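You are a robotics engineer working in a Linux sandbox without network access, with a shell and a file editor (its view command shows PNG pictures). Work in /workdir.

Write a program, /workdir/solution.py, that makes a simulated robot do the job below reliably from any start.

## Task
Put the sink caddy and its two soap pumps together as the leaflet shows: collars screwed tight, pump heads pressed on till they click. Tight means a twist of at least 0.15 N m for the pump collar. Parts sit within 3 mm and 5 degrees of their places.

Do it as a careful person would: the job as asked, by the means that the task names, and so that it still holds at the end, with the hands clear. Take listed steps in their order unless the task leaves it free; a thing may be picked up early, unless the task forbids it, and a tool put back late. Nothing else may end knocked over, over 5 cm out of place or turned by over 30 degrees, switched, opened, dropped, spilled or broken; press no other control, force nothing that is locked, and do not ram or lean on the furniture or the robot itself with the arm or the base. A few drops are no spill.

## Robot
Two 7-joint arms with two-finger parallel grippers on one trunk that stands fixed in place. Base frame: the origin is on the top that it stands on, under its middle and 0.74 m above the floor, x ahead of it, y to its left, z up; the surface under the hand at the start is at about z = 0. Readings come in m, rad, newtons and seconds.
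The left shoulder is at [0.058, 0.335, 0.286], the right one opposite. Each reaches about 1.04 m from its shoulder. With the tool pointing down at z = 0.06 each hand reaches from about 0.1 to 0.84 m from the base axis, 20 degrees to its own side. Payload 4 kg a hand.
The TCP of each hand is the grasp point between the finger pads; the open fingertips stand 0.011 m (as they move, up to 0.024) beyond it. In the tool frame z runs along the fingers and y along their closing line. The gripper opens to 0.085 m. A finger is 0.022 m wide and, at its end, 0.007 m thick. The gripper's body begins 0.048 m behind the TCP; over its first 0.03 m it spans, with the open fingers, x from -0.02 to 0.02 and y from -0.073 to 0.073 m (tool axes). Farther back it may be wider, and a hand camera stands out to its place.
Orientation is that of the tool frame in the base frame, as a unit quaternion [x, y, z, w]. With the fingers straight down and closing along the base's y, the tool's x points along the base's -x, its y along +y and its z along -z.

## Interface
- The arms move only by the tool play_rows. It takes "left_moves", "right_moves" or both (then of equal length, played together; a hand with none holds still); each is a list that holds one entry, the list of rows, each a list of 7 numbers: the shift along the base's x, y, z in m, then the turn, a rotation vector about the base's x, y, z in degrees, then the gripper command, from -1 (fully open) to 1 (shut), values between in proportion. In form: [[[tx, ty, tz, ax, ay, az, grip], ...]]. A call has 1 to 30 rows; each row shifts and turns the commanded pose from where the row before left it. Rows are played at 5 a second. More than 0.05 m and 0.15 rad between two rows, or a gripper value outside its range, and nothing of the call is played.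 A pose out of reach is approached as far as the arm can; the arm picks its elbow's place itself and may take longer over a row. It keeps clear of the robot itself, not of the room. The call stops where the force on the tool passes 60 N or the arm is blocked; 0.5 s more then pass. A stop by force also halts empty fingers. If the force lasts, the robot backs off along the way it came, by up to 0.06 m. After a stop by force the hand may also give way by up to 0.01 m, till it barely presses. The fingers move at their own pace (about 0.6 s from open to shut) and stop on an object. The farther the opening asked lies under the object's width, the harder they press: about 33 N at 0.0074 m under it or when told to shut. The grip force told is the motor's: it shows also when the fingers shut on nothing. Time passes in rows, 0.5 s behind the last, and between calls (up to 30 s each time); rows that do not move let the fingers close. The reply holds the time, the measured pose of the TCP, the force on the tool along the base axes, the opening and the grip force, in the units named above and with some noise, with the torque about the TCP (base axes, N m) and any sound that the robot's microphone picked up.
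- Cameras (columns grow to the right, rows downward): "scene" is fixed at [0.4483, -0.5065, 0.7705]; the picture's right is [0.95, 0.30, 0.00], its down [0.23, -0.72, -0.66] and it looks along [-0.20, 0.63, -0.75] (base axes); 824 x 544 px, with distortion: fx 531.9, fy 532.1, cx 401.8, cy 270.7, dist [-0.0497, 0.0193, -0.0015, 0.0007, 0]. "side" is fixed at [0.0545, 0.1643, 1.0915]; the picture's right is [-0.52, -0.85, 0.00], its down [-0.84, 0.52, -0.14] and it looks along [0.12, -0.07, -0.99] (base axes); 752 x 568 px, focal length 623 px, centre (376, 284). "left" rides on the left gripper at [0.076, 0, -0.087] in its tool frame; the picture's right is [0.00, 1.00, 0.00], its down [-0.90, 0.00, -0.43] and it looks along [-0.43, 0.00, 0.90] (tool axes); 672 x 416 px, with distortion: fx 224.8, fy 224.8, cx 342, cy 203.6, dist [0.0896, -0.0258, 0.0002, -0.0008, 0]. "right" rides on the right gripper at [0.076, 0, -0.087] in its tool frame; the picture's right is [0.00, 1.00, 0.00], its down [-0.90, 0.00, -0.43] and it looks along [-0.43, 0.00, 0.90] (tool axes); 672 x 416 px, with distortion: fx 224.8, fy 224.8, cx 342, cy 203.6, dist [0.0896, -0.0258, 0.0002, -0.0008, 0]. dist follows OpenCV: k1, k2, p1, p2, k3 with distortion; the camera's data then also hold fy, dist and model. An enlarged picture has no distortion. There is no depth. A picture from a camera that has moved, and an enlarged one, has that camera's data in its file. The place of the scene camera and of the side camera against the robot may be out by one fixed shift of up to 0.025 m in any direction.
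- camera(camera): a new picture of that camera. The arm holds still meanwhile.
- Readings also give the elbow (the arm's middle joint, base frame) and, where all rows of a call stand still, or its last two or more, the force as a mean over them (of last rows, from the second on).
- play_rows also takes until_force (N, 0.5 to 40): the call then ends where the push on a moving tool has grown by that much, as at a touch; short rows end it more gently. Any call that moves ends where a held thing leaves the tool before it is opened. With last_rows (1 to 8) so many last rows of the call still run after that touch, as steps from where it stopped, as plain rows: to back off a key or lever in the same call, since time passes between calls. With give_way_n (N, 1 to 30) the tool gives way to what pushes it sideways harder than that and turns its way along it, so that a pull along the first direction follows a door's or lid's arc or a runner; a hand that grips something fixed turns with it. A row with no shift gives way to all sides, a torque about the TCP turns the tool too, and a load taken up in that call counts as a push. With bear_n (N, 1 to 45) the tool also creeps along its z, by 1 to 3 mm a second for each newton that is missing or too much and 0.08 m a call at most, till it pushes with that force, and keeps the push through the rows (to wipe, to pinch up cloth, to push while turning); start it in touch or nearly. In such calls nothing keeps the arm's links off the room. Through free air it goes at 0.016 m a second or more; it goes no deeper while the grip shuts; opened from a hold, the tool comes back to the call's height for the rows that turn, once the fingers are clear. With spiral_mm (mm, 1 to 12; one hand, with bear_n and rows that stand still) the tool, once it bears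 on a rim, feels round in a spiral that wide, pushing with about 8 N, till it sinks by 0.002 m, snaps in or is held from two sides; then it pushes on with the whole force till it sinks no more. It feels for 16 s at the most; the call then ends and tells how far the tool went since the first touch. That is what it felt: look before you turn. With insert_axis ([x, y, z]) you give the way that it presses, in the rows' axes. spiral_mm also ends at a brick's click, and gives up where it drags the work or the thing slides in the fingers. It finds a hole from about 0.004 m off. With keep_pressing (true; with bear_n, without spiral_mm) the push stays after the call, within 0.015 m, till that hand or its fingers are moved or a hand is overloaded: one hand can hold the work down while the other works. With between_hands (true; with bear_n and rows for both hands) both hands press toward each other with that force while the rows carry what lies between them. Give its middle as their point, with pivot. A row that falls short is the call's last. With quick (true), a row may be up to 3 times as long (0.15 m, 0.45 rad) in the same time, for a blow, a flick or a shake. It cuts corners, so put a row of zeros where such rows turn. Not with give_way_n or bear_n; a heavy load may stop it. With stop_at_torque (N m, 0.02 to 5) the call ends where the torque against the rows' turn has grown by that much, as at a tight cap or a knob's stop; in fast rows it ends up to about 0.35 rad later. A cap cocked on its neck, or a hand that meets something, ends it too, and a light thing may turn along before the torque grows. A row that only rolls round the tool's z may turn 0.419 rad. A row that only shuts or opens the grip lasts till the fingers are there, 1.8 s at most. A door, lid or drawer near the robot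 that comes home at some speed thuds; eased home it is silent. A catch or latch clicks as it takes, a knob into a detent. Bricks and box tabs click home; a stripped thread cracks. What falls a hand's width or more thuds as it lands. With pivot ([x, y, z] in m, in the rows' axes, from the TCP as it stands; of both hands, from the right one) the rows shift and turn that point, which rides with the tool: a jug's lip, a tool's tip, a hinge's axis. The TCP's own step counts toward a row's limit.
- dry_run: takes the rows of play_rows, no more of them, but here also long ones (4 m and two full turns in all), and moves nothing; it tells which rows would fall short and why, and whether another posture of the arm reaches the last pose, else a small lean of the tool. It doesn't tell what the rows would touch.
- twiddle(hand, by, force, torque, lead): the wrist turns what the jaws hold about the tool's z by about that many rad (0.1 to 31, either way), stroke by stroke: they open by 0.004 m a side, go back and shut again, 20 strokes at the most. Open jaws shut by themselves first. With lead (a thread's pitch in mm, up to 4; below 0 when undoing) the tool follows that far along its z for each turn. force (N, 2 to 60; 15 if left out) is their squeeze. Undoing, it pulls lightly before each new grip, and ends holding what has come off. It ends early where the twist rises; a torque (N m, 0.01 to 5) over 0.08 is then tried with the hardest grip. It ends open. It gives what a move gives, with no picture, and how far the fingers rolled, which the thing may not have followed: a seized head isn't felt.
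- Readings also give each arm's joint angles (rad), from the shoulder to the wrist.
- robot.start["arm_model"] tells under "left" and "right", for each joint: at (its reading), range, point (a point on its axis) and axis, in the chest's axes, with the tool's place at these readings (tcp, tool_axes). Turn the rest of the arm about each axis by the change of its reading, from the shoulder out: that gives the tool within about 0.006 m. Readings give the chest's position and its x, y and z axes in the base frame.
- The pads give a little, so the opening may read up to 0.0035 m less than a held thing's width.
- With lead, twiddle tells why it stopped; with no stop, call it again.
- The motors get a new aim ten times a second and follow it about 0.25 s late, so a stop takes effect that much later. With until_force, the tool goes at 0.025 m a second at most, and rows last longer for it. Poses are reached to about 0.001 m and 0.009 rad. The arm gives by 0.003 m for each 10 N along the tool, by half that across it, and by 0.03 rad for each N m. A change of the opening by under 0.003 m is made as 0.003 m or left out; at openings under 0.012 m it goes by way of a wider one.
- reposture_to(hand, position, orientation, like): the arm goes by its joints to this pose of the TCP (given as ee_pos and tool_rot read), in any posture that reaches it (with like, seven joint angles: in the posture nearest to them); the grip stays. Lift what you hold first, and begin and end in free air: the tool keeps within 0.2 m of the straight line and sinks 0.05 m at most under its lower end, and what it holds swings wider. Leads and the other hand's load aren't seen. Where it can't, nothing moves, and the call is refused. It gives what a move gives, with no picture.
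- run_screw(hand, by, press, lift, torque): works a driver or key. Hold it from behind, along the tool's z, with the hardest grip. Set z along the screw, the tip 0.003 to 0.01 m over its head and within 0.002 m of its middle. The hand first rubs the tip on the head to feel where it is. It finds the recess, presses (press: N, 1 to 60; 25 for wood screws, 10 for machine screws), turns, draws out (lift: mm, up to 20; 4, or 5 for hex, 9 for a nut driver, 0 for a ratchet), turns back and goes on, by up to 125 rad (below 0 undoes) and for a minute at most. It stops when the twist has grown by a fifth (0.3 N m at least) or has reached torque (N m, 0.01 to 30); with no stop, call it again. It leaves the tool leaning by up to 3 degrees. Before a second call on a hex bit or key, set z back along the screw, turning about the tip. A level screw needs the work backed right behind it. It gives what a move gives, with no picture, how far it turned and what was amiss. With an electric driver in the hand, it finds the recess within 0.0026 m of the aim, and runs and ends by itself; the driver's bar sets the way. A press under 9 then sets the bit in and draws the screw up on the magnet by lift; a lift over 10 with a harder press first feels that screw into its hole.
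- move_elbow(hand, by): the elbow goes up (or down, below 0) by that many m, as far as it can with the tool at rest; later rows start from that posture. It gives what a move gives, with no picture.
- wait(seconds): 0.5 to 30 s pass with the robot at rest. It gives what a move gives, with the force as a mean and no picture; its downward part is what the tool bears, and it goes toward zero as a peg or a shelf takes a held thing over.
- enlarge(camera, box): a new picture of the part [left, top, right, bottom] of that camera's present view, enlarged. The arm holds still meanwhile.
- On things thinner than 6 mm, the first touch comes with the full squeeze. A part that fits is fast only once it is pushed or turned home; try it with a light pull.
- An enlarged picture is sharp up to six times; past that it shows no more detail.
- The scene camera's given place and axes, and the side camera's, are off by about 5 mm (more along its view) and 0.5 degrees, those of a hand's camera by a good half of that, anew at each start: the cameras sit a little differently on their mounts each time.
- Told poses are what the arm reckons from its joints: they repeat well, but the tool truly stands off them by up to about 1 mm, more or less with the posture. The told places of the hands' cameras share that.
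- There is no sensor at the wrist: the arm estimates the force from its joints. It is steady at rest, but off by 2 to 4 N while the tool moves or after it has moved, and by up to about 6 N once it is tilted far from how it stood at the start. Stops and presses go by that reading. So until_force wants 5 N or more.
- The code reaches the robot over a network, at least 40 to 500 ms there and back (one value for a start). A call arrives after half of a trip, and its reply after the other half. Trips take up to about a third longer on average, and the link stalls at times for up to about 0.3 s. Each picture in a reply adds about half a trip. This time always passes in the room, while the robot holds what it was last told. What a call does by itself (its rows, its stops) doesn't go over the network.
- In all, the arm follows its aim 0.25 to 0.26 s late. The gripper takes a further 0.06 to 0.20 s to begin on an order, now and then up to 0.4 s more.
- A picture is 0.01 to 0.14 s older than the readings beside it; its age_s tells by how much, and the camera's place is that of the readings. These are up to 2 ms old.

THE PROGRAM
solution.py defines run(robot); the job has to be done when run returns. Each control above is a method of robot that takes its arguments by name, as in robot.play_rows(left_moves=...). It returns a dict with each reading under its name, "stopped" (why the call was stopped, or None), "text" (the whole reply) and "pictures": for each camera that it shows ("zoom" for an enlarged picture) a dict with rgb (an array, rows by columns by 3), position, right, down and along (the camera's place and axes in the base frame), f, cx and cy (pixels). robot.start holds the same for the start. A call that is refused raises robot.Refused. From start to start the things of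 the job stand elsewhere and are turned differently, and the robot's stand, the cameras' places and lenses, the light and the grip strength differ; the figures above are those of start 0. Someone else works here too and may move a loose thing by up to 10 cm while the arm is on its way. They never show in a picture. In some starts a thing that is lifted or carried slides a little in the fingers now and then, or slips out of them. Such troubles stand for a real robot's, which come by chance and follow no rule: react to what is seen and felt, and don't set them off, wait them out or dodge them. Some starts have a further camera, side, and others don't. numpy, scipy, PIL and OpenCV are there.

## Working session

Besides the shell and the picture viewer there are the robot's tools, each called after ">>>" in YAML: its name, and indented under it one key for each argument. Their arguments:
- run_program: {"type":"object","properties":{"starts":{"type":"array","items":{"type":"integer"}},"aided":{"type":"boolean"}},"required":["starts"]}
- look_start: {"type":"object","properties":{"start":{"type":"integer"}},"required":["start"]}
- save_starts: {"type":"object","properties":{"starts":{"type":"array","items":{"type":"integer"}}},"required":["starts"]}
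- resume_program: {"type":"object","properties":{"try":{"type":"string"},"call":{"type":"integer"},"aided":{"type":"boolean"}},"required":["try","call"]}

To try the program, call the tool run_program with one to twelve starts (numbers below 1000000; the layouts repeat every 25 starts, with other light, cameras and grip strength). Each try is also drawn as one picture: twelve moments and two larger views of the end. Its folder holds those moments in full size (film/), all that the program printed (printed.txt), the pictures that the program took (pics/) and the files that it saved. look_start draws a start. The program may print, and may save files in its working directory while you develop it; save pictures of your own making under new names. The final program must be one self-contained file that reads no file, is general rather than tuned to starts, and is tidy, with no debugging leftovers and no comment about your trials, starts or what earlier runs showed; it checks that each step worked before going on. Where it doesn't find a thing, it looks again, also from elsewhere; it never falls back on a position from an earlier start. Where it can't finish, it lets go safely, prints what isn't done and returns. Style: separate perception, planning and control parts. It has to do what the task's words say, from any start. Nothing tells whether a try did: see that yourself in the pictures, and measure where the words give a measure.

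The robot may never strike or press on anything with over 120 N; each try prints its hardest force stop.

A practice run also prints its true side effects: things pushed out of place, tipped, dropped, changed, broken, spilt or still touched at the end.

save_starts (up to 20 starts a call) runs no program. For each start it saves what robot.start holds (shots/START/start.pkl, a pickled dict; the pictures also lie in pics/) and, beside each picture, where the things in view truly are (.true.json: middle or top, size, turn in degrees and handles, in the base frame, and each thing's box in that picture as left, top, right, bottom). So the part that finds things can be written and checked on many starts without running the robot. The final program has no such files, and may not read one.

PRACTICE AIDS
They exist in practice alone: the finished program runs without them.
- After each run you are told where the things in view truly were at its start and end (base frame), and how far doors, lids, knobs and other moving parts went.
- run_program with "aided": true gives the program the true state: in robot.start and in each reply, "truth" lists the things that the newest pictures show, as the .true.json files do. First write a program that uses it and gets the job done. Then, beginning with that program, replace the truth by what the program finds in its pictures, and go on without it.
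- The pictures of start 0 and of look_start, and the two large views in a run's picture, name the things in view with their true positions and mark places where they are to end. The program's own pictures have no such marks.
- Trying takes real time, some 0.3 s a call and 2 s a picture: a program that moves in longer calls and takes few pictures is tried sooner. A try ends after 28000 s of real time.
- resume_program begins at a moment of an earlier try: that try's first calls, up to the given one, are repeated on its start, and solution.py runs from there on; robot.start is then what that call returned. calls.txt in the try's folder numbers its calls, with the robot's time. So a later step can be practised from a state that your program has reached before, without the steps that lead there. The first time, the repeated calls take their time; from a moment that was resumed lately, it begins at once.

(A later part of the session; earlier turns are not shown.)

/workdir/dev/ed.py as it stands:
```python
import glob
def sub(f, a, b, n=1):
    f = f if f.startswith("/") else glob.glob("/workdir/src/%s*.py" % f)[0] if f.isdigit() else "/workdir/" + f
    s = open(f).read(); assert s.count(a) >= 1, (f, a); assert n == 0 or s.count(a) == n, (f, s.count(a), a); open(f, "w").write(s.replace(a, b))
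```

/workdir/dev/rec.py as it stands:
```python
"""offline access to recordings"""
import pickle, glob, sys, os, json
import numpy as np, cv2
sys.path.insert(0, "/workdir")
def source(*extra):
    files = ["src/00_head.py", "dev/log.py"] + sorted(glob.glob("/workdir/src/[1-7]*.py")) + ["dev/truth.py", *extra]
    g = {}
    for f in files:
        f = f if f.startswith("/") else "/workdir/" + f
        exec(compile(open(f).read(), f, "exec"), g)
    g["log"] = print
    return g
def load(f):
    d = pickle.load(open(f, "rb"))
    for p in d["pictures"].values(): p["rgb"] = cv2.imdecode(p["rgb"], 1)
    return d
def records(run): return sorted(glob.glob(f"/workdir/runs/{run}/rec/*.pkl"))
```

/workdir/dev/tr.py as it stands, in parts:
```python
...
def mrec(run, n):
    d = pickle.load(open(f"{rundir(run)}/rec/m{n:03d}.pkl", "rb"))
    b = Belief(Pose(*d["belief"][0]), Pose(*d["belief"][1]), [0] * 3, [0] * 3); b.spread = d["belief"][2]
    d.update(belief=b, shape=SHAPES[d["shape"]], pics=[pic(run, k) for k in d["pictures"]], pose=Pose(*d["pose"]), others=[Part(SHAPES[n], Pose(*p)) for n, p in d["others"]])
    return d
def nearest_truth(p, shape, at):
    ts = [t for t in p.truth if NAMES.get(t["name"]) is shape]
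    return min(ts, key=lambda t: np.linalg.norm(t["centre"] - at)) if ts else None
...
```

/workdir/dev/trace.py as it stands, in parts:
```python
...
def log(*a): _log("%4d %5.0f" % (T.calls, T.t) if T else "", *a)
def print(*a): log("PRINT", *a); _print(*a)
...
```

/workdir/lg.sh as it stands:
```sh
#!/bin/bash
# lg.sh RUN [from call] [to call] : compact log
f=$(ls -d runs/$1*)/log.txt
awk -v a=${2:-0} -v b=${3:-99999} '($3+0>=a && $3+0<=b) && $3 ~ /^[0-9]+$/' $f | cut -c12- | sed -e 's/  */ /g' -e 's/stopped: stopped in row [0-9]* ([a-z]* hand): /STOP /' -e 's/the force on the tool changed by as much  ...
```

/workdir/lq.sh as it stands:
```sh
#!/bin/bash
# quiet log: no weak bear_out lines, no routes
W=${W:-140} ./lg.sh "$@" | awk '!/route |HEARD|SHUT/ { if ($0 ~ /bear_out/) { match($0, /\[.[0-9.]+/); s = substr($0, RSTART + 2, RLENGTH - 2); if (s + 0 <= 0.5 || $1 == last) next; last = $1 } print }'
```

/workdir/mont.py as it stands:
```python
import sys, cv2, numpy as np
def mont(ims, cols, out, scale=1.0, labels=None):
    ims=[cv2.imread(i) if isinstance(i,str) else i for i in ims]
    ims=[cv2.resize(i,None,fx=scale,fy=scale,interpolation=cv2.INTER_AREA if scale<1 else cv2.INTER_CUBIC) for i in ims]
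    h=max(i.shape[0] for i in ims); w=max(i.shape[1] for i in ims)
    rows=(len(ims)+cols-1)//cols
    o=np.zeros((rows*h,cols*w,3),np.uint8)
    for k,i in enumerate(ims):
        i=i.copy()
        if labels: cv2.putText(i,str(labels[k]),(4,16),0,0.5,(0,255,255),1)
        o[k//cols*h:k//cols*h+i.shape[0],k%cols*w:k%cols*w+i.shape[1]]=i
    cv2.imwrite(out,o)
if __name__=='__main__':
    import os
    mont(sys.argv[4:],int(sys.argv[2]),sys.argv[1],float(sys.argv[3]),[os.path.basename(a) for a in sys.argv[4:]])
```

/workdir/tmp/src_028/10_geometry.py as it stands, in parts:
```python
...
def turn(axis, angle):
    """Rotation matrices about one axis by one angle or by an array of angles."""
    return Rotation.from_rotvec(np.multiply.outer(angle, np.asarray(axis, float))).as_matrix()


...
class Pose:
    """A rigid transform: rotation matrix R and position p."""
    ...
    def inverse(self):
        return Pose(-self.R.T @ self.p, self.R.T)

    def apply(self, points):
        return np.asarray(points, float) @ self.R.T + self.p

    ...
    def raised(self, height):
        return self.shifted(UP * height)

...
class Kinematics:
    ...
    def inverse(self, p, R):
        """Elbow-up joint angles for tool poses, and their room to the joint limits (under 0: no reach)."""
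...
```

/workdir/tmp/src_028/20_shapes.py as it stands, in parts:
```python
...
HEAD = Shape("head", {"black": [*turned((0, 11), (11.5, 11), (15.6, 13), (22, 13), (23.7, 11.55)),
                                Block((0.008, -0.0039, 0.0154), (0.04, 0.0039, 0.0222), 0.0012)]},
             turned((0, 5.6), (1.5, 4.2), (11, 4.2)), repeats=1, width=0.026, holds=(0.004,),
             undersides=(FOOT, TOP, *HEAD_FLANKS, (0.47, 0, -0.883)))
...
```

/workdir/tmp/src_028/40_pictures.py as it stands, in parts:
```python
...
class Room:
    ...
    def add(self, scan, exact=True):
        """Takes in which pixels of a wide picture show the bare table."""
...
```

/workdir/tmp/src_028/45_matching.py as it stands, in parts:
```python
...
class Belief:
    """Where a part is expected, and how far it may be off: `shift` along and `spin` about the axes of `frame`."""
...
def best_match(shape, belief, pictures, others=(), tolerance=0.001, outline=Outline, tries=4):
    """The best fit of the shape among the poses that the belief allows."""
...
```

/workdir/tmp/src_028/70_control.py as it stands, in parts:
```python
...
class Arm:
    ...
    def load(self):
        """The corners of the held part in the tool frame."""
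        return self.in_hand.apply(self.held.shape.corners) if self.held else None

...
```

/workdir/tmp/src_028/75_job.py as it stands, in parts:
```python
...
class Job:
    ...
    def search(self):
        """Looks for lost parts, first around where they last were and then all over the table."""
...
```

```bash
cd /workdir; W=190 ./lq.sh 028_start128 384 470 | head -50; echo; W=190 ./lq.sh 028_start109 600 690 | head -50
```

```text
 384 584 scan p115 right [0.3781 0.2211 0.1661]
 385 584 m140 bear_out collar sup ['0.53'] change 0.0 2.8 -0.8 -0.0 0.0 0.0 err 0.7 -1.9 -0.8 yaw 0.0 tilt 180.0/0
 385 584 carved 10 (array([ 0.7133, -0.7009, 0. ]), np.float64(0.5371338674154458))
 385 584 STEP collar for the amber bottle rss 331 MB
 386 590 dock get collar right [ 0.0531 0.114 -0.0003] tilt -0 cost 1.0
 390 601 m155 measure collar sup ['0.67'] change -0.6 -0.9 0.1 -0.0 -0.1 0.0 err -0.1 0.8 -0.1 yaw 0.0 tilt 0.1/0
 393 603 m156 measure collar sup ['0.76', '0.72'] change -0.3 0.1 1.5 -0.0 0.0 0.0 err -0.3 1.0 1.4 yaw 0.0 tilt 0.1/0
 398 611 grip collar 0.0332
 400 614 dock put collar right [0.1215 0.044 0.1079] tilt -0 cost 0.9
 405 618 m157 measure amber bottle sup ['0.73'] change 0.7 0.3 0.9 -0.2 -0.0 -0.3 err -0.4 0.5 0.8 yaw -0.3 tilt 0.3/0
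 406 618 m158 measure plunger sup ['0.65'] change 1.0 -0.1 -0.1 -1.4 -1.1 0.0 err 0.4 -0.1 -0.6 yaw 0.0 tilt 1.6/0
 409 621 m159 measure amber bottle sup ['0.76', '0.58'] change -0.0 -0.2 0.5 -0.2 0.0 0.5 err -0.6 0.6 1.3 yaw 0.3 tilt 0.4/0
 410 621 m160 measure plunger sup ['0.69', '0.68'] change 0.9 0.3 0.5 0.0 -1.6 0.0 err -0.0 0.7 0.3 yaw 0.0 tilt 0.0/0
 411 621 m161 measure_held collar sup ['0.91'] change -0.4 0.0 0.5 0.0 0.0 -0.0 err 0.1 0.4 1.1 yaw 0.0 tilt 0.2/0
 411 621 m162 measure_held collar sup ['0.90'] change -0.7 0.0 0.9 0.0 0.0 -0.0 err 0.3 0.1 0.7 yaw 0.0 tilt 0.2/0
 415 630 lower (0.059, 0.018) {'step': 0.003} left 17.9
 419 635 STOP touch {'until_force': 6.0} [0.1205 0.0444 0.1407] F [0.0, -0.4, 1.7]
 419 635 lower (0.012, -0.006) {'step': 0.002} left -0.8
 423 639 m163 measure collar sup ['0.79'] change 0.1 0.1 0.3 -0.0 -0.1 0.0 err 0.0 0.9 1.1 yaw 0.0 tilt 0.1/0
 424 641 confirm collar for the amber bottle [-0.9431 0.2042 9.5022] yaw -40.0
 425 642 dock get collar right [0.1211 0.0439 0.1091] tilt -0 cost 0.5
 428 644 m164 measure collar sup ['0.78'] change 0.2 0.0 0.1 -0.0 -0.0 0.0 err -0.2 0.9 1.2 yaw 0.0 tilt 0.1/0
 431 647 m165 measure collar sup ['0.77', '0.79'] change -0.0 0.0 0.1 0.0 -0.0 0.0 err -0.2 0.9 1.2 yaw 0.0 tilt 0.0/0
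 436 662 twiddle by 2.97 rolled 2.967 stopped None [0.121 0.0452 0.1347]
 441 678 twiddle by 2.97 rolled 2.967 stopped None [0.1207 0.0455 0.1347]
 446 694 twiddle by 2.97 rolled 2.967 stopped None [0.1205 0.0448 0.1358]
 451 710 twiddle by 2.97 rolled 2.967 stopped None [0.1212 0.0436 0.1347]
 456 726 twiddle by 2.97 rolled 2.967 stopped None [0.1215 0.044 0.1363]
 460 740 twiddle by 2.97 rolled 2.967 stopped None [0.1214 0.0437 0.1358]
 465 762 twiddle by 2.97 rolled 1.222 stopped the twist at the wrist rose to the torque asked for [0.1205 0.0434 0.1361]
 469 765 m166 measure collar sup ['0.75'] change -0.3 -1.1 0.7 -0.0 -0.2 -0.0 err 0.6 0.7 1.3 yaw 0.0 tilt 0.2/0
 470 766 confirm collar for the amber bottle [-0.3479 0.9976 0.7303] yaw -40.0
 470 766 STEP collar for the green bottle rss 331 MB

 600 1032 scan p148 right [ 0.4357 -0.2943 0.1631]
 601 1032 m174 bear_out head sup ['0.53'] change -2.3 2.3 -0.1 -0.1 0.2 -5.8 err -0.9 -2.1 3.7 yaw -1.6 tilt 28.2/0
 601 1032 carved 12 (array([1., 0., 0.]), np.float64(0.6900000000000002))
 601 1032 STEP head for the amber bottle rss 350 MB
 602 1051 dock get head right [ 0.4115 -0.3646 0.0002] tilt 0 cost 0.3
 605 1053 m235 measure head sup ['0.80'] change -0.2 -0.4 -0.1 -0.0 -0.1 0.0 err 1.1 -0.3 0.2 yaw -0.7 tilt 0.0/0
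 608 1056 m236 measure head sup ['0.81', '0.77'] change 0.0 -0.0 0.1 -0.0 0.1 0.0 err 1.1 -0.3 0.3 yaw -0.6 tilt 0.1/0
 613 1063 grip head 0.0256
 615 1066 dock put head right [ 0.1158 -0.0127 0.1488] tilt 0 cost 1.3
 621 1074 m237 measure plunger sup ['0.48'] change 0.8 1.4 -0.0 -0.2 -0.3 0.0 err 0.3 0.4 0.5 yaw 0.0 tilt 0.2/0
 624 1077 m238 measure plunger sup ['0.50', '0.53'] change 0.8 -0.1 0.3 -0.4 -1.8 0.0 err -0.4 -0.0 0.8 yaw 0.0 tilt 1.6/0
 625 1077 m239 measure_held head sup ['0.79'] change 0.0 0.0 0.2 0.0 -0.2 -0.2 err -0.8 0.1 0.8 yaw 0.2 tilt 0.3/0
 625 1077 m240 measure_held head sup ['0.79'] change -0.0 0.0 0.2 0.0 -0.7 -0.3 err -0.9 0.0 0.7 yaw 0.3 tilt 0.8/0
 629 1084 STOP touch {'until_force': 6.0} [ 0.1145 -0.0118 0.1859] F [-1.7, 0.0, -1.0]
 629 1084 lower (0.02, 0.0) {'step': 0.002} left 8.3
 630 1087 STOP touch {'until_force': 12} [ 0.1145 -0.0116 0.1834] F [-0.6, -0.4, 2.0]
 631 1091 STOP touch {'until_force': 18} [ 0.1146 -0.0116 0.1779] F [-0.9, 0.3, 3.1]
 636 1095 m241 measure head sup ['0.78'] change -1.1 -0.2 0.3 0.8 -0.1 -0.0 err -0.6 1.1 0.3 yaw 0.1 tilt 0.8/1
 637 1096 confirm head for the amber bottle [-1.0504 -0.2235 0.2575] yaw -0.0
 637 1096 STEP head for the green bottle rss 350 MB
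 638 1098 dock get head left [ 0.423 -0.1995 -0.0002] tilt 30 cost 2.5
 646 1118 m242 measure head sup ['0.88'] change 0.7 0.5 0.4 -0.0 0.0 -0.9 err -0.3 -0.5 0.1 yaw -0.0 tilt 0.1/0
 649 1121 m243 measure head sup ['0.78', '0.57'] change 0.1 -0.0 -0.8 -0.0 -0.0 0.3 err -0.3 -0.5 -0.7 yaw 0.3 tilt 0.1/0
 649 1121 m244 measure head sup ['0.84'] change 0.3 -0.3 0.2 0.0 0.0 0.0 err -0.1 -0.1 0.3 yaw 0.0 tilt 0.1/0
 654 1129 grip head 0.0256
 656 1132 dock put head left [ 0.1616 -0.1583 0.1478] tilt 30 cost 1.5
 661 1146 m245 measure plunger sup ['0.51'] change 3.1 0.5 -0.0 0.7 -2.7 0.0 err -1.1 -0.7 -0.5 yaw 0.0 tilt 2.7/0
 665 1149 m246 measure_held head sup ['0.77'] change -0.1 0.0 0.1 0.1 -0.0 -0.4 err -0.4 0.3 0.9 yaw -0.2 tilt 0.2/1
 665 1149 m247 measure_held head sup ['0.78'] change -0.5 0.0 0.6 0.0 -0.9 -0.5 err -0.3 0.5 0.2 yaw -0.1 tilt 0.9/1
 669 1156 STOP touch {'until_force': 6.0} [ 0.1658 -0.1527 0.1872] F [2.0, -1.4, 0.1]
 669 1156 lower (0.02, 0.0) {'step': 0.002} left 9.4
 670 1159 STOP touch {'until_force': 12} [ 0.1665 -0.1533 0.1846] F [0.9, -1.0, 0.8]
 671 1163 short left [ 0.1669 -0.1541 0.1785] [ 0.998 0.482 -0.056 1.847 -0.731 0.775 1.805] {'until_force': 18}
 673 1166 short left [ 0.1655 -0.1521 0.1891] [ 1.014 0.463 -0.044 1.826 -0.695 0.813 1.749] {}
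 677 1169 m248 measure head sup ['0.73'] change -0.3 -0.7 1.4 0.2 -0.1 0.2 err -0.2 0.4 0.2 yaw 0.6 tilt 0.3/1
 678 1170 confirm head for the green bottle [-0.2556 -0.6633 1.4328] yaw 0.2
 678 1170 STEP cup rss 350 MB
 679 1173 dock get cup right [ 0.0955 0.1482 -0.0001] tilt 0 cost 0.4
 687 1197 m249 measure cup sup ['0.92'] change 1.2 0.9 0.2 0.0 -0.0 0.0 err 0.1 1.8 0.1 yaw 0.0 tilt 0.0/0
 690 1200 m250 measure cup sup ['0.90', '0.86'] change -0.1 0.0 -0.4 -0.0 -0.0 0.0 err 0.0 1.8 -0.2 yaw 0.0 tilt 0.0/0
```

```bash
cd /workdir; cat dev/t_swing2.py; sed -n 1,55p src/47_search.py; grep -n "def is_upended" -A22 src/*.py
```

```text
import pickle, numpy as np
R = sum((pickle.load(open(f"/workdir/tmp/swing_{k}.pkl", "rb")) for k in (0, 1)), [])
print(len(R))
for r in R:
    rows = np.array([[x if x is not None else 0 for x in row] for row in r["rows"]], float)
    base = rows[1] if rows[1, 1] > rows[0, 1] + 0.05 else rows[0]
    far = rows[2:][np.abs(rows[2:, 3]) > 12]; best = far[far[:, 1].argmax()]
    off = r["true"] is not None and abs(r["true"] - r["lean"]) > 6
    if off or best[1] > base[1] - 0.03:
        print(r["run"], r["n"], r["shape"], "lean %.0f true %s" % (r["lean"], r["true"]), "| base %.2f len %.0f ang %.0f | far %.2f len %.0f ang %.0f x %.0f z %.0f lean %.0f" % (*base[1:4], *best[1:]), "SWUNG" * off)


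# ======================================================================================
# Perception: finding parts on the table
# ======================================================================================

class Sighting:
    """A pose at which a part seems to lie, and how strong the evidence for that is."""

    def __init__(self, shape, pose, score=0.0):
        self.shape, self.pose, self.score = shape, pose, score

    @property
    def middle(self):
        return self.pose.apply(self.shape.middle)

    def is_like(self, other):
        return (self.shape.name == other.shape.name and np.linalg.norm(self.middle - other.middle) < 0.012
                and self.pose.R[:, 2] @ other.pose.R[:, 2] > 0.8)


def rivals(shape, pose, rests):
    """The other poses in which a part may lie if it seems to lie like this: a squat one in any of its rests,
    turned any way, and a long one farther along or end for end."""
    spot = pose.apply(shape.middle) * [1, 1, 0]
    if shape in (HEAD, COLLAR, CUP):
        for rest in rests:
            for yaw in circle(12 if shape.repeats or abs(rest.R[2, 2]) < 0.99 else 1):
                yield upright(spot, yaw) @ rest
    elif abs(pose.R[2, 2]) < 0.5 and shape is not SPRING:
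        for along, yaw in itertools.product((-0.018, 0.0, 0.018), (0, math.pi)):
            yield upright(spot + along * pose.R[:, 2] * [1, 1, 0], yaw) @ upright(-spot) @ pose


def credit(match):
    """A fit's support, less a little for a head on its nose, which from some sides looks like a standing one."""
    return match.support - 0.05 * (0.3 < match.pose.lean < 0.7)


def tinted_share(scan, match):
    """How much of what a fit takes for the part has that part's colours in a wide picture."""
    picture, shape, pose = scan.picture, match.shape, match.pose
    in_view = picture.covered_by([pose.apply(match.lines.points)])
    inside = grown(picture.silhouette(shape, pose) & in_view, -1) & ~picture.hidden
    tint = np.max([scan.shades[colour] * picture.silhouette(shape, pose, [colour]) for colour in set(shape.colours)], 0)
    return tint[inside].sum() / max(inside.sum(), 1)


def is_double(picture, shape, pose, others):
    """Whether a part at this pose would only be its like among the others, seen a second time."""
    own = picture.silhouette(shape, pose)
    return any(np.sum(own & theirs) > 0.45 * np.sum(own | theirs)
               for theirs in (picture.silhouette(shape, other.pose) for other in others if other.shape is shape))


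src/45_matching.py:168:def is_upended(picture, shape, pose):
src/45_matching.py-169-    """Whether a standing part that has the same outline both ways up is the other way up than this pose has it."""
src/45_matching.py-170-    test = {CUP: cup_is_upright, COLLAR: collar_is_upright}.get(shape)
src/45_matching.py-171-    verdict = test(picture, pose.apply(shape.middle) + shape.middle) if test and abs(pose.R[2, 2]) > 0.9 else None
src/45_matching.py-172-    return verdict is not None and verdict != (pose.R[2, 2] > 0)
src/45_matching.py-173-
src/45_matching.py-174-
src/45_matching.py-175-class Belief:
src/45_matching.py-176-    """Where a part is expected, and how far it may be off: `shift` along and `spin` about the axes of `frame`."""
src/45_matching.py-177-
src/45_matching.py-178-    def __init__(self, pose, frame, shift, spin):
src/45_matching.py-179-        self.pose, self.frame, self.spread = pose, frame, np.r_[shift, np.radians(spin)] + 1e-6
src/45_matching.py-180-
src/45_matching.py-181-    @classmethod
src/45_matching.py-182-    def resting(cls, shape, pose, slack, lean=0.2, height=0.001):
src/45_matching.py-183-        """For a part that stands or lies, and whose outline may be off by `slack`."""
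src/45_matching.py-184-        axis = pose.R[:, 2]
src/45_matching.py-185-        frame = upright(pose.apply(shape.middle), bearing_of(axis))
src/45_matching.py-186-        swing = math.degrees(1.5 * slack / np.linalg.norm((shape.corners - shape.middle) @ pose.R[:2].T, axis=1).max())
src/45_matching.py-187-        if abs(axis[2]) > 0.9:
src/45_matching.py-188-            return cls(pose, frame, [slack, slack, height], [lean, lean, swing * bool(shape.repeats)])
src/45_matching.py-189-        return cls(pose, frame, [slack, slack, height], [4 * (shape is HEAD), 1.5, swing])
src/45_matching.py-190-
```

```bash
cd /workdir; cat dev/t_swing.py; grep -h "measure_held" runs/02[5-8]*/log.txt | wc -l; python3 - <<'EOF'
import glob,re,collections
rows=[]
for f in sorted(glob.glob("/workdir/runs/02[4-8]*/log.txt")):
    groups=collections.OrderedDict()
    for l in open(f):
        m=re.match(r"\s*(\d+)\s+\d+ m(\d+) measure_held (.*?) sup \['([\d.]+)'\](.*)",l)
        if m: groups.setdefault(m[1],[]).append((m[3],float(m[4]),m[2],re.sub(r"\s+"," ",m[5])))
    for c,g in groups.items():
        b=max(g[:2],key=lambda r:r[1]); rows.append((b[1],f.split("/")[-2],c,b[0],b[2],b[3][-60:], max(r[1] for r in g)))
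print(len(rows))
for r in sorted(rows)[:45]: print(r)
EOF
```

```text
"""swing search on all recorded holds: python3 t_swing.py k -> tmp/swing_k.pkl"""
from tr import *
import re
k = int(sys.argv[1]); out = []
runs = sorted(glob.glob("/workdir/runs/02[4-7]_*"))[k::2]
for r in runs:
    run = r.split("/")[-1]; seen = set()
    for f in sorted(glob.glob(r + "/rec/m*.pkl")):
        raw = pickle.load(open(f, "rb"))
        if raw["by"] != "measure_held" or raw["pictures"][0] in seen: continue
        seen.add(raw["pictures"][0]); n = int(f.split("/m")[-1][:-4]); d = mrec(run, n); d2 = mrec(run, n + 1)
        shape, picture, pose, grip = d["shape"], d["pics"][0], d["belief"].pose, d["belief"].frame
        t = nearest_truth(picture, shape, pose.apply(shape.middle))
        base = max(d["support"], d2["support"])
        if base > 0.66 and shape is not BRUSH and hash(f) % 6: continue
        rows = []
        def row(m, a):
            lines = m.lines if m.views else None
            if lines is None: return (a, 0, 0, 0, 0, 0, 0)
            px = lines.in_picture(m.pose, picture)[0][lines.crisp]; density = picture.pixels_per_metre(m.pose.apply(shape.middle)); spacing = max(shape.extent / 16, 4 / density)
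            length = (1 / np.exp(-(spatial.distance.cdist(px, px) / (spacing * density)) ** 2).sum(1)).sum() if len(px) else 0
            rel = (grip.inverse() @ m.pose @ pose.inverse() @ grip)
            return (a, m.support, length, math.degrees(Rotation.from_matrix(rel.R).as_rotvec()[1]), *(1000 * rel.p[[0, 2]]), math.degrees(m.pose.lean))
        for dd in (d, d2): rows.append(row(best_match(shape, dd["belief"], [picture], tries=1 if dd is d else 4), None))
        swing = 3.0 if shape is HEAD else 0.5
        for angle in np.radians(np.arange(-100, 101, 10)):
            swung = grip @ Pose(R=turn([0, 1, 0], angle)) @ grip.inverse() @ pose
            rows.append(row(best_match(shape, Belief(swung, grip, [0.003, 0.0002, 0.004], [0.2, 4, swing]), [picture], tolerance=0.0015, tries=1), round(math.degrees(angle))))
        out.append(dict(run=run, n=n, shape=shape.name, rows=rows, lean=math.degrees(pose.lean), true=t and t.get("tilt"), err=t and 1000 * (pose.apply(shape.middle) - t["centre"])))
    pickle.dump(out, open(f"/workdir/tmp/swing_{k}.pkl", "wb")); print(run, len(out), flush=True)
1603
0
```

```bash
cd /workdir; cat lg.sh; grep -h "measure_held" runs/028_start111/log.txt | head -3; python3 - <<'EOF'
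import glob,re,collections
rows=[]
for f in sorted(glob.glob("/workdir/runs/02[4-8]*/log.txt")):
    groups=collections.OrderedDict()
    for l in open(f):
        m=re.match(r"\s*(\d+)\s+[\d.]+\s+m(\d+) measure_held\s+(.*?)\s+sup \['([\d.]+)'\](.*)",l)
        if m: groups.setdefault(m[1],[]).append((m[3],float(m[4]),m[2],re.sub(r"\s+"," ",m[5])))
    for c,g in groups.items():
        b=max(g[:2],key=lambda r:r[1]); rows.append((b[1],f.split("/")[-2],c,b[0],b[2],b[3][-50:], max(r[1] for r in g)))
print(len(rows))
for r in sorted(rows)[:50]: print(r)
EOF
```

```text
#!/bin/bash
# lg.sh RUN [from call] [to call] : compact log
f=$(ls -d runs/$1*)/log.txt
awk -v a=${2:-0} -v b=${3:-99999} '($3+0>=a && $3+0<=b) && $3 ~ /^[0-9]+$/' $f | cut -c12- | sed -e 's/  */ /g' -e 's/stopped: stopped in row [0-9]* ([a-z]* hand): /STOP /' -e 's/the force on the tool changed by as much as was asked[^{]*/touch /' | cut -c1-${W:-150}
  391   47  113   133    m095 measure_held caddy sup ['0.81'] change 0.0 -0.0 -0.1 0.0 0.2 -0.2 err -0.2 0.6 0.9 yaw -0.4 tilt 0.3/1
  392   47  113   133    m096 measure_held caddy sup ['0.80'] change 0.0 -0.0 -0.1 0.0 0.3 -0.2 err -0.1 0.6 0.9 yaw -0.4 tilt 0.3/1
  467   54  140   173    m101 measure_held amber bottle sup ['0.64'] change 0.2 0.0 0.8 0.1 0.2 0.1 err -0.0 0.5 0.8 yaw 0.0 tilt 0.2/0
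0
```

```bash
cd /workdir; cat > dev/t_held.py <<'EOF'
import glob,re,collections,sys
rows=[]
for f in sorted(glob.glob("/workdir/runs/%s/log.txt" % sys.argv[1])):
    groups=collections.OrderedDict()
    for l in open(f):
        m=re.search(r"(\d+)\s+[\d.]+\s+m(\d+) measure_held\s+(.*?)\s+sup \['([\d.]+)'\](.*)",l)
        if m: groups.setdefault(m[1],[]).append((m[3],float(m[4]),m[2],re.sub(r"\s+"," ",m[5])))
    for c,g in groups.items():
        b=max(g[:2],key=lambda r:r[1]); rows.append((b[1],f.split("/")[-2],c,b[0],b[2],b[3][-50:], max(r[1] for r in g)))
print(len(rows))
for r in sorted(rows)[:int(sys.argv[2])]: print(*r)
EOF
python3 dev/t_held.py "02[4-8]*" 60
```

```text
821
0.0 024_start32 74 caddy 036 0 0.0 0.0 0.0 err -1.5 0.1 0.8 yaw -0.2 tilt 0.3/0 0.0
0.0 025_start57 108 caddy 087 .0 0.0 0.0 0.0 err -1.4 0.5 1.4 yaw 0.1 tilt 0.5/0 0.0
0.11 025_start55 684 head 269  true tilt 59 centre err [ 0.4297 -3.0124 13.0684] 0.11
0.12 025_start55 749 head 291  true tilt 59 centre err [ 0.0238 -2.8564 16.5996] 0.12
0.13 025_start55 710 head 277  true tilt 59 centre err [-0.2264 -2.9933 18.1203] 0.13
0.13 025_start55 758 head 293  true tilt 60 centre err [-2.8256 -0.4759 14.2811] 0.13
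0.15 025_start55 697 head 273 4 true tilt 59 centre err [ 0.0155 -2.7384 7.4411] 0.15
0.15 025_start55 736 head 286  true tilt 59 centre err [ 0.3056 -2.5044 17.1993] 0.15
0.15 028_start111 246 green bottle 137 .0 0.3 -0.0 err -0.2 11.3 12.5 yaw 0.3 tilt 0.4/19 0.68
0.16 025_start55 723 head 282  true tilt 59 centre err [ 0.1472 -2.8496 19.2397] 0.16
0.16 026_start76 577 collar 219 0.0 0.5 0.0 err -0.7 -0.6 -32.2 yaw 0.0 tilt 0.8/1 0.39
0.18 026_start86 589 brush 298 0.3 true tilt 93 centre err [0.9292 0.0359 1.9706] 0.24
0.26 024_start0 823 brush 198 7 -0.0 1.1 0.0 err -0.4 1.2 0.9 yaw 0.0 tilt 1.2/2 0.26
0.28 028_start111 174 green bottle 109 .0 -0.0 -0.1 err -0.8 1.3 18.1 yaw -0.4 tilt 0.4/1 0.47
0.33 024_start0 836 brush 202 0.0 -1.0 -0.0 err 0.1 0.1 -10.7 yaw 0.0 tilt 0.8/0 0.33
0.34 026_start76 572 collar 196 .0 -2.2 -0.0 err -3.1 -0.8 19.4 yaw 0.0 tilt 2.1/1 0.69
0.37 027_start102 564 plunger 221 5 -0.0 0.2 0.1 err 5.0 1.6 2.6 yaw 0.0 tilt 0.3/14 0.45
0.38 027_start102 577 plunger 247 1 -0.0 0.9 0.1 err 4.9 1.3 2.7 yaw 0.0 tilt 0.8/14 0.45
0.4 025_start54 315 green bottle 146  true tilt 174 centre err [ 0.0724 4.5761 14.6662] 0.4
0.4 027_start102 779 plunger 344 3 -0.0 0.1 0.0 err 4.5 1.8 3.4 yaw 0.0 tilt 0.3/14 0.45
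0.42 024_start0 108 amber bottle 061  0.0 0.5 -0.2 err -0.3 0.6 14.0 yaw 0.4 tilt 0.7/1 0.42
0.44 025_start54 291 green bottle 140 true tilt 175 centre err [-1.8161 -0.2628 15.4924] 0.44
0.44 025_start54 303 green bottle 143  true tilt 174 centre err [-2.257 -0.5633 15.879 ] 0.44
0.44 028_start111 863 brush 301 4 true tilt 93 centre err [-2.0119 -0.0936 0.1267] 0.57
0.45 025_start54 278 green bottle 137 true tilt 175 centre err [-1.3316 -0.5565 15.5669] 0.45
0.45 027_start101 870 brush 254 3 0.1 -0.7 0.0 err 0.6 0.6 -0.0 yaw 0.0 tilt 0.7/1 0.61
0.46 024_start0 1553 brush 426 5 0.0 2.3 0.4 err -0.3 -0.7 0.7 yaw 0.0 tilt 2.4/2 0.46
0.46 025_start54 265 green bottle 135 true tilt 177 centre err [-3.0569 -0.2959 15.6641] 0.46
0.47 026_start80 1057 head 485 .4 true tilt 26 centre err [-8.4463 7.2927 5.4738] 0.47
0.48 026_start80 1122 head 500 .0 true tilt 24 centre err [-7.9538 6.9297 5.1953] 0.48
0.49 025_start54 252 green bottle 131 true tilt 178 centre err [-2.8657 -1.0966 14.9119] 0.49
0.49 026_start78 821 head 424 .8 true tilt 26 centre err [-5.8412 7.5615 6.3909] 0.49
0.49 026_start78 847 head 429 .1 true tilt 22 centre err [-6.0502 8.5093 5.1941] 0.49
0.49 026_start78 860 head 432 .0 true tilt 22 centre err [-5.8365 8.6804 5.7171] 0.49
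0.49 026_start78 873 head 435 .0 true tilt 22 centre err [-6.2099 8.5251 5.2041] 0.49
0.49 026_start80 1096 head 493 -0.0 true tilt 24 centre err [-8.22 6.9643 4.9018] 0.49
0.49 026_start80 1109 head 496 .0 true tilt 24 centre err [-8.8173 7.0871 5.3207] 0.49
0.49 026_start80 1129 head 502 2 true tilt 24 centre err [-11.1335 0.5417 5.5791] 0.49
0.49 026_start85 891 brush 419 -0.0 0.1 -0.7 err 0.6 -0.7 -1.0 yaw 0.0 tilt 0.5/1 0.49
0.5 024_start27 723 head 180 3 true tilt 24 centre err [-12.115 -1.6187 4.7544] 0.5
0.5 024_start33 115 green bottle 045 0.0 -0.0 -0.0 err 0.1 -0.2 2.3 yaw -0.5 tilt 0.1/1 0.5
0.5 026_start78 834 head 426 .1 true tilt 22 centre err [-6.2093 8.4553 5.0233] 0.5
0.5 026_start78 886 head 438 .0 true tilt 22 centre err [-6.6527 8.7253 5.4124] 0.5
0.5 026_start80 1070 head 487 0.1 true tilt 24 centre err [-8.233 7.7211 5.6825] 0.5
0.5 026_start80 1083 head 491 .0 true tilt 24 centre err [-7.9666 7.8976 5.8594] 0.5
0.5 027_start107 263 green bottle 168 -0.1 -1.2 0.2 err -0.1 0.8 1.5 yaw -0.2 tilt 0.9/1 0.64
0.51 024_start36 636 head 148 .0 -4.4 -3.1 err 0.2 -0.3 3.0 yaw -21.5 tilt 4.3/4 0.51
0.52 024_start0 896 brush 220  0.0 -0.0 0.0 err 0.9 -0.5 -0.8 yaw 0.0 tilt 0.2/0 0.52
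0.52 024_start33 651 brush 134  -0.1 0.0 0.0 err -1.0 1.3 -0.2 yaw 0.0 tilt 0.1/1 0.52
0.52 024_start35 647 brush 142 0 0.0 0.2 -0.5 err 2.3 0.2 -0.1 yaw 0.0 tilt 0.4/1 0.52
0.52 025_start50 622 collar 244  true tilt 179 centre err [-0.3719 -0.6888 1.5745] 0.52
0.52 025_start54 239 green bottle 129 true tilt 180 centre err [-3.0443 -1.5765 14.3444] 0.52
0.52 025_start54 344 green bottle 153 true tilt 180 centre err [ 0.0803 -0.5446 11.9482] 0.52
0.52 025_start60 224 barrel 110 -0.0 -0.2 0.0 err -2.1 2.2 -2.1 yaw 0.0 tilt 0.4/1 0.52
0.53 024_start0 1727 brush 513  true tilt 94 centre err [ 0.0703 -0.5241 -3.3437] 0.53
0.53 026_start86 619 brush 325 .2 0.0 2.0 0.3 err 0.4 0.6 -0.1 yaw 0.0 tilt 2.2/2 0.53
0.54 024_start0 1097 brush 270 0.0 -0.7 -0.1 err 1.6 -0.6 -0.2 yaw 0.0 tilt 1.0/0 0.54
0.54 025_start50 582 collar 232  true tilt 180 centre err [-0.3687 -1.7031 1.2153] 0.54
0.54 025_start50 602 collar 238  true tilt 180 centre err [ 0.0831 -1.6289 1.7438] 0.54
0.55 024_start0 849 brush 206 1 0.0 0.8 0.0 err 0.7 -0.0 -0.5 yaw 0.0 tilt 0.9/1 0.55
```

```bash
cd /workdir/dev; cat > t_slide.py <<'EOF'
"""slide search on all recorded holds with weak support"""
from tr import *
k = int(sys.argv[1])
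for r in sorted(glob.glob("/workdir/runs/02[4-8]_*"))[k::2]:
    run = r.split("/")[-1]; seen = set()
    for f in sorted(glob.glob(r + "/rec/m*.pkl")):
        raw = pickle.load(open(f, "rb"))
        if raw["by"] != "measure_held" or raw["pictures"][0] in seen: continue
        seen.add(raw["pictures"][0]); n = int(f.split("/m")[-1][:-4])
        raw2 = pickle.load(open(f"{r}/rec/m{n + 1:03d}.pkl", "rb"))
        if max(raw["support"], raw2["support"]) > 0.68: continue
        d = mrec(run, n); d2 = mrec(run, n + 1)
        shape, picture, pose, grip = d["shape"], d["pics"][0], d["belief"].pose, d["belief"].frame
        t = nearest_truth(picture, shape, pose.apply(shape.middle))
        base = max([best_match(shape, dd["belief"], [picture]) for dd in (d, d2)], key=lambda m: m.support)
        swing = 3.0 if shape is HEAD else 0.5
        rivals_ = [best_match(shape, Belief(pose.raised(-drop), grip, [0.003, 0.0002, 0.004], [0.2, 4, swing]), [picture], tolerance=0.0015, tries=1) for drop in (-0.01, 0.008, 0.016, 0.024)]
        best = max(rivals_, key=lambda m: m.support)
        err = lambda m: "%5.1f" % (1000 * np.linalg.norm(m.pose.apply(shape.middle) - t["centre"])) if t else "?"
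        if best.support > base.support + 0.02:
            print(run, n, shape.name, "base %.2f err %s | slid %.2f err %s dz %.1f lean %.0f true %s" % (base.support, err(base), best.support, err(best), 1000 * (best.pose.apply(shape.middle) - pose.apply(shape.middle))[2], math.degrees(best.pose.lean), t and t.get("tilt")), flush=True)
EOF
export OMP_NUM_THREADS=1; (timeout 550 python3 t_slide.py 0 > ../tmp/sA.txt 2>&1 &); timeout 550 python3 t_slide.py 1 > ../tmp/sB.txt 2>&1; sleep 20; cat ../tmp/sA.txt ../tmp/sB.txt | sort | cut -c1-150
```

```text
024_start0 169 brush base 0.56 err ? | slid 0.59 err ? dz -0.6 lean 0 true None
024_start0 173 brush base 0.59 err   1.6 | slid 0.62 err   2.0 dz -0.5 lean 0 true 0
024_start0 177 brush base 0.59 err   1.5 | slid 0.61 err   1.7 dz -0.4 lean 0 true 0
024_start0 247 brush base 0.52 err   1.2 | slid 0.64 err   0.8 dz 1.6 lean 3 true 1
024_start0 258 brush base 0.59 err   1.8 | slid 0.61 err   2.2 dz -0.2 lean 0 true 0
024_start0 264 brush base 0.58 err   1.2 | slid 0.60 err   1.5 dz -0.1 lean 0 true 0
024_start0 269 brush base 0.50 err   2.1 | slid 0.53 err   2.1 dz -0.2 lean 1 true 0
024_start0 425 brush base 0.48 err   3.1 | slid 0.51 err   2.0 dz 2.5 lean 5 true 2
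024_start0 541 brush base 0.57 err   1.3 | slid 0.60 err   0.6 dz 0.5 lean 2 true 0
024_start0 545 brush base 0.57 err   1.4 | slid 0.60 err   0.4 dz 0.8 lean 2 true 0
024_start0 549 brush base 0.56 err   2.0 | slid 0.59 err   1.0 dz 0.9 lean 2 true 0
024_start0 585 brush base 0.58 err   1.8 | slid 0.61 err   0.7 dz 1.2 lean 1 true 1
024_start0 591 brush base 0.62 err   1.2 | slid 0.65 err   0.4 dz 1.4 lean 2 true 0
024_start0 60 amber bottle base 0.34 err  13.0 | slid 0.70 err   0.6 dz -19.9 lean 1 true 1
024_start27 163 head base 0.62 err  12.2 | slid 0.66 err  13.4 dz 0.1 lean 5 true 26
024_start27 166 head base 0.58 err  12.3 | slid 0.62 err  16.9 dz -4.6 lean 4 true 27
024_start27 169 head base 0.61 err  13.0 | slid 0.69 err  14.3 dz 0.2 lean 5 true 25
024_start27 172 head base 0.66 err  13.2 | slid 0.70 err  13.0 dz 3.0 lean 5 true 25
024_start27 175 head base 0.67 err  12.9 | slid 0.69 err  14.1 dz -0.5 lean 4 true 25
024_start27 180 head base 0.51 err  13.1 | slid 0.62 err  18.3 dz -7.1 lean 3 true 24
024_start27 203 brush base 0.55 err   1.2 | slid 0.57 err   1.5 dz -0.5 lean 1 true 0
024_start30 71 green bottle base 0.64 err   0.6 | slid 0.67 err   1.3 dz -1.9 lean 0 true 0
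024_start32 36 caddy base 0.00 err   1.5 | slid 0.49 err   2.7 dz 2.5 lean 3 true 0
024_start33 134 brush base 0.53 err   2.1 | slid 0.60 err   1.0 dz 0.9 lean 1 true 1
024_start33 44 green bottle base 0.60 err   2.3 | slid 0.73 err   0.9 dz -14.0 lean 0 true 1
024_start34 174 brush base 0.62 err   1.5 | slid 0.65 err   1.0 dz 0.5 lean 2 true 1
024_start35 58 barrel base 0.63 err   1.1 | slid 0.66 err   2.5 dz -1.2 lean 1 true 1
025_start50 191 collar base 0.52 err   3.7 | slid 0.57 err   8.2 dz -9.4 lean 1 true 180
025_start50 197 collar base 0.51 err   3.9 | slid 0.57 err   7.6 dz -9.5 lean 2 true 180
025_start50 203 collar base 0.51 err   3.4 | slid 0.58 err   8.7 dz -10.0 lean 2 true 180
025_start50 209 collar base 0.53 err   3.5 | slid 0.59 err   8.5 dz -10.1 lean 1 true 180
025_start50 221 collar base 0.52 err   4.0 | slid 0.57 err   7.5 dz -10.0 lean 2 true 180
025_start51 90 green bottle base 0.65 err   1.9 | slid 0.69 err   1.6 dz 0.5 lean 0 true 0
025_start52 358 plunger base 0.61 err   1.8 | slid 0.64 err   3.6 dz -2.9 lean 0 true 2
025_start54 140 green bottle base 0.47 err  15.7 | slid 0.53 err  12.5 dz -3.0 lean 2 true 175
025_start54 143 green bottle base 0.50 err  15.5 | slid 0.61 err  13.9 dz -1.9 lean 6 true 174
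025_start54 145 green bottle base 0.39 err  15.4 | slid 0.49 err  23.6 dz 4.0 lean 6 true 174
025_start55 268 head base 0.12 err  17.4 | slid 0.20 err  29.3 dz 13.4 lean 1 true 59
025_start55 272 head base 0.12 err  17.4 | slid 0.22 err   2.5 dz -16.7 lean 1 true 59
025_start55 276 head base 0.13 err  18.4 | slid 0.23 err  29.5 dz 13.4 lean 0 true 59
025_start55 281 head base 0.17 err  19.4 | slid 0.21 err   2.7 dz -17.3 lean 3 true 59
025_start55 285 head base 0.16 err  17.6 | slid 0.21 err   4.4 dz -19.2 lean 4 true 59
025_start55 290 head base 0.12 err  17.3 | slid 0.25 err  31.6 dz 15.6 lean 0 true 59
025_start55 292 head base 0.18 err   8.7 | slid 0.20 err   3.2 dz -18.2 lean 1 true 60
025_start57 136 brush base 0.59 err   1.5 | slid 0.62 err   1.7 dz -0.1 lean 0 true 0
025_start57 87 caddy base 0.00 err   1.6 | slid 0.17 err  30.4 dz -30.7 lean 2 true 0
025_start60 109 barrel base 0.55 err   4.0 | slid 0.60 err   2.1 dz 3.0 lean 2 true 1
026_start75 130 barrel base 0.66 err   1.9 | slid 0.72 err   2.5 dz -0.3 lean 1 true 0
026_start76 146 barrel base 0.63 err   2.1 | slid 0.71 err   2.7 dz -0.8 lean 1 true 1
026_start76 195 collar base 0.31 err   9.4 | slid 0.68 err   0.9 dz -12.7 lean 1 true 1
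026_start76 218 collar base 0.17 err  32.2 | slid 0.20 err  22.2 dz 10.2 lean 5 true 1
026_start78 160 plunger base 0.61 err   4.2 | slid 0.84 err   1.6 dz -13.8 lean 4 true 3
026_start78 423 head base 0.49 err  11.5 | slid 0.62 err  13.2 dz -1.6 lean 8 true 26
026_start78 426 head base 0.51 err  11.6 | slid 0.64 err  14.0 dz -5.0 lean 5 true 22
026_start78 429 head base 0.49 err  11.7 | slid 0.63 err  14.0 dz -5.1 lean 5 true 22
026_start78 432 head base 0.50 err  11.9 | slid 0.63 err  13.9 dz -5.0 lean 4 true 22
026_start78 435 head base 0.49 err  11.8 | slid 0.65 err  14.0 dz -5.1 lean 4 true 22
026_start78 438 head base 0.50 err  12.2 | slid 0.62 err  14.4 dz -5.0 lean 5 true 22
026_start78 451 brush base 0.57 err   2.0 | slid 0.64 err   0.8 dz 2.0 lean 2 true 0
026_start79 119 barrel base 0.57 err   1.2 | slid 0.62 err   2.6 dz 3.5 lean 1 true 1
026_start80 366 head base 0.63 err  13.0 | slid 0.75 err  12.0 dz -4.2 lean 7 true 1
026_start80 484 head base 0.48 err  12.4 | slid 0.62 err  16.7 dz -0.8 lean 5 true 26
026_start80 487 head base 0.50 err  12.6 | slid 0.64 err  14.7 dz -4.8 lean 6 true 24
026_start80 490 head base 0.50 err  12.6 | slid 0.64 err  14.5 dz -4.7 lean 6 true 24
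026_start80 493 head base 0.49 err  11.9 | slid 0.64 err  14.3 dz -5.0 lean 6 true 24
026_start80 496 head base 0.50 err  12.5 | slid 0.68 err  15.0 dz -5.1 lean 6 true 24
026_start80 499 head base 0.48 err  11.8 | slid 0.66 err  13.1 dz -3.7 lean 6 true 24
026_start80 501 head base 0.49 err  12.5 | slid 0.68 err  13.9 dz -3.9 lean 7 true 24
026_start80 508 head base 0.61 err  12.5 | slid 0.66 err  15.7 dz -14.7 lean 1 true 0
026_start82 162 barrel base 0.68 err   0.2 | slid 0.75 err   2.1 dz -1.2 lean 1 true 1
026_start85 259 collar base 0.59 err   2.8 | slid 0.67 err   4.7 dz -2.3 lean 178 true 179
026_start86 297 brush base 0.18 err   2.3 | slid 0.20 err   8.9 dz 7.6 lean 89 true 93
027_start101 253 brush base 0.44 err   1.3 | slid 0.53 err   0.5 dz 1.3 lean 2 true 1
027_start107 167 green bottle base 0.51 err   1.0 | slid 0.64 err   1.3 dz -6.6 lean 1 true 1
027_start107 253 plunger base 0.59 err   3.5 | slid 0.61 err   3.2 dz 0.1 lean 2 true 1
028_start111 108 green bottle base 0.29 err  18.0 | slid 0.71 err   0.9 dz -21.5 lean 1 true 1
028_start111 136 green bottle base 0.15 err  13.6 | slid 0.29 err  14.1 dz -23.3 lean 4 true 19
028_start111 257 head base 0.64 err  11.7 | slid 0.72 err  11.6 dz 1.7 lean 4 true 2
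```

```bash
cd /workdir; python3 - <<'EOF'
import sys; sys.path.insert(0, "dev")
from ed import sub
sub("50", '''        for angle in np.radians(np.r_[-100:-10:10, 20:110:10]) if match.support < 0.65 else ():
            swung = grip @ Pose(R=turn([0, 1, 0], angle)) @ grip.inverse() @ pose
            belief = Belief(swung, grip, [0.003, 0.0002, 0.004], [0.2, 4, swing])
            rival = best_match(shape, belief, [picture], tolerance=0.0015, tries=1)
            match = rival if rival.support > max(match.support, 0.75) else match
''', '''        sunk = [(pose.raised(-drop), max(match.support + 0.1, 0.6)) for drop in (-0.01, 0.008, 0.016, 0.024)]
        swung = [(grip @ Pose(R=turn([0, 1, 0], angle)) @ grip.inverse() @ pose, 0.75)
                 for angle in np.radians(np.r_[-100:-10:10, 20:110:10])]
        for guess, least in sunk + swung if match.support < 0.65 else ():
            belief = Belief(guess, grip, [0.003, 0.0002, 0.004], [0.2, 4, swing])
            rival = best_match(shape, belief, [picture], tolerance=0.0015, tries=1)
            match = rival if rival.support > max(match.support, least) else match
''')
sub("70", '''        if stopped == self.FELL_SHORT and math.dist(self.pose.p, poses[-1].p) < 0.02:
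''', '''        if stopped == self.FELL_SHORT and (len(poses) == 1 or math.dist(self.pose.p, poses[-1].p) < 0.02):
''')
EOF
W=190 ./lq.sh 028_start111 826 910 | grep -v "measure_held.*'0\.[0-3]" | head -60; cd dev; python3 v.py 111:m300 111:m301 2>&1 | tail -1; cat v.py | head -20
```

```text
 828 1363 m289 measure brush sup ['0.80'] change 0.3 0.7 -0.1 0.1 -0.1 -0.0 err -0.8 -0.8 -0.4 yaw 0.0 tilt 0.1/0
 831 1366 m290 measure brush sup ['0.81', '0.68'] change 0.2 0.1 0.3 -0.0 0.0 0.0 err -0.7 -0.6 -0.1 yaw 0.0 tilt 0.2/0
 836 1373 grip brush 0.0329
 838 1376 dock put brush left [ 0.3048 -0.167 0.0095] tilt -45 cost 3.6
 840 1384 reposture dq 0.86 extra -0.7 off-like 0.36
 840 1384 stopped: stopped (left hand): the held thing left the tool; the commanded pose is now the measured {'hand': 'left', 'position': [0.14774969369512442, 0.004914963808087203, 0.280049
 840 1384 PRINT Setback: the brush slipped out of the left hand.
 843 1388 scan p215 left [0.2336 0.0784 0.2573]
 844 1388 m291 bear_out brush sup ['0.70'] change -0.2 0.2 -0.3 0.0 -2.2 4.4 true tilt 91 centre err [ 0.7232 0.4018 -0.4682]
 844 1388 carved 34 (array([1., 0., 0.]), np.float64(0.6800000000000002))
 844 1388 STEP brush rss 344 MB
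 845 1397 dock get brush right [0.1786 0.1076 0.0205] tilt -1 cost 1.0
 852 1417 m298 measure brush sup ['0.58'] change -0.8 0.9 -0.3 -0.0 -1.1 -0.1 true tilt 91 centre err [ 1.4383 -0.4347 -1.1835]
 855 1420 m299 measure brush sup ['0.56', '0.58'] change -0.0 0.0 -0.2 -0.0 0.6 0.1 true tilt 91 centre err [ 1.4345 -0.4825 -1.4067]
 858 1427 grip brush 0.0324
 860 1429 dock put brush right [0.1 0.13 0.0228] tilt -3 cost 0.3
 863 1439 m301 measure_held brush sup ['0.44'] change -0.6 -0.0 -0.2 -0.0 -0.7 0.4 true tilt 93 centre err [-2.0119 -0.0936 0.1267]
 863 1439 m312 measure_held brush sup ['0.57'] change -1.9 -0.0 -0.6 0.0 9.8 0.1 true tilt 93 centre err [ 2.6493 -0.172 -18.7844]
 863 1439 m313 measure_held brush sup ['0.57'] change -0.7 -0.0 -3.1 0.0 0.6 0.1 true tilt 93 centre err [ 4.3149 -0.1749 -16.7519]
 863 1439 m314 measure_held brush sup ['0.51'] change -2.6 -0.0 0.6 0.0 2.2 0.1 true tilt 93 centre err [ 6.2783 -0.1628 -24.5816]
 863 1439 m315 measure_held brush sup ['0.43'] change -4.5 -0.1 4.5 0.0 -7.6 0.1 true tilt 93 centre err [ 4.2573 -0.1095 -28.4432]
 863 1439 m316 measure_held brush sup ['0.41'] change -4.5 -0.0 -7.4 0.0 -8.3 0.1 true tilt 93 centre err [ 8.7475 -0.1756 -19.3365]
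 864 1443 PRINT Setback: the brush slipped out of the right hand.
 867 1449 short right [0.1712 0.1258 0.1601] [ 1.306 0.539 0.002 1.632 -0.045 0.991 -1.274] {}
 870 1451 scan p220 right [0.1703 0.1299 0.1694]
 871 1451 m320 bear_out brush sup ['0.55'] change -1.2 1.4 -0.5 -0.0 -1.2 -13.4 true tilt 91 centre err [-1.7258 -0.4004 -0.6547]
 871 1451 carved 35 (array([1., 0., 0.]), np.float64(0.6800000000000002))
 871 1451 STEP brush rss 353 MB
 872 1458 dock get brush right [0.1533 0.1762 0.0198] tilt 30 cost 1.0
 875 1470 m327 measure brush sup ['0.66'] change 0.8 -0.2 -0.6 -0.0 0.1 -0.1 true tilt 91 centre err [-0.9699 -0.4934 -2.0551]
 878 1473 m328 measure brush sup ['0.67', '0.65'] change 0.1 0.0 -0.2 -0.0 0.2 -0.0 true tilt 91 centre err [-0.9145 -0.4852 -2.2988]
 883 1481 grip brush 0.0324
 885 1484 dock put brush right [ 0.3048 -0.167 0.0095] tilt -60 cost 3.6
 893 1495 m329 measure cup sup ['0.89'] change -0.7 -1.1 0.2 0.1 -0.0 -0.0 err -0.2 -0.3 0.1 yaw 0.0 tilt 0.1/0
 894 1495 m330 measure_held brush sup ['0.58'] change 0.0 0.0 0.1 -0.0 0.0 0.1 err 0.9 -1.2 0.4 yaw 0.0 tilt 0.3/1
 894 1495 m331 measure_held brush sup ['0.58'] change -0.3 0.1 0.9 -0.0 0.1 0.2 err 1.5 -1.7 0.3 yaw 0.0 tilt 0.4/1
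 894 1495 m340 measure_held brush sup ['0.42'] change 3.3 0.0 -5.3 0.0 11.6 -0.0 err -0.2 -0.0 0.6 yaw 0.0 tilt 8.2/1
 898 1506 STOP touch {'until_force': 6.0} [ 0.2958 -0.1584 0.0918] F [-1.1, 0.5, 1.4]
 898 1506 lower (0.052, -0.01) {'step': 0.003} left 2.1
 903 1511 m350 measure brush sup ['0.60'] change 0.5 -0.6 -1.3 -0.4 -0.4 0.0 err 2.2 -2.5 -1.5 yaw 0.0 tilt 0.5/0
 904 1512 confirm brush [ 0.3225 -1.139 0.7992] yaw 90.0
 907 1522 PRINT All steps are done.
 907 1522 END
"""python3 v.py RUN:m12 RUN:p5 ... -> tmp/m1.png"""
from tr import *
ims, labels = [], []
for a in sys.argv[1:]:
    run, k = a.split(":"); run = run if "_" in run else sorted(glob.glob(f"/workdir/runs/*_start{run}"))[-1].split("/")[-1]
    n = int(k[1:])
    if k[0] == "m":
        d = mrec(run, n); p = d["pics"][-1]; ims.append(drawn(p, d["shape"], d["pose"], d["others"])); labels.append("%s %s %.2f p%d" % (a, d["shape"].name, d["support"], p.n))
    else: ims.append(bgr(pic(run, n))); labels.append(a)
mont(ims, 3 if len(ims) > 4 else 2, "/workdir/tmp/m1.png", 0.75 if len(ims) > 4 else 1, labels)
```

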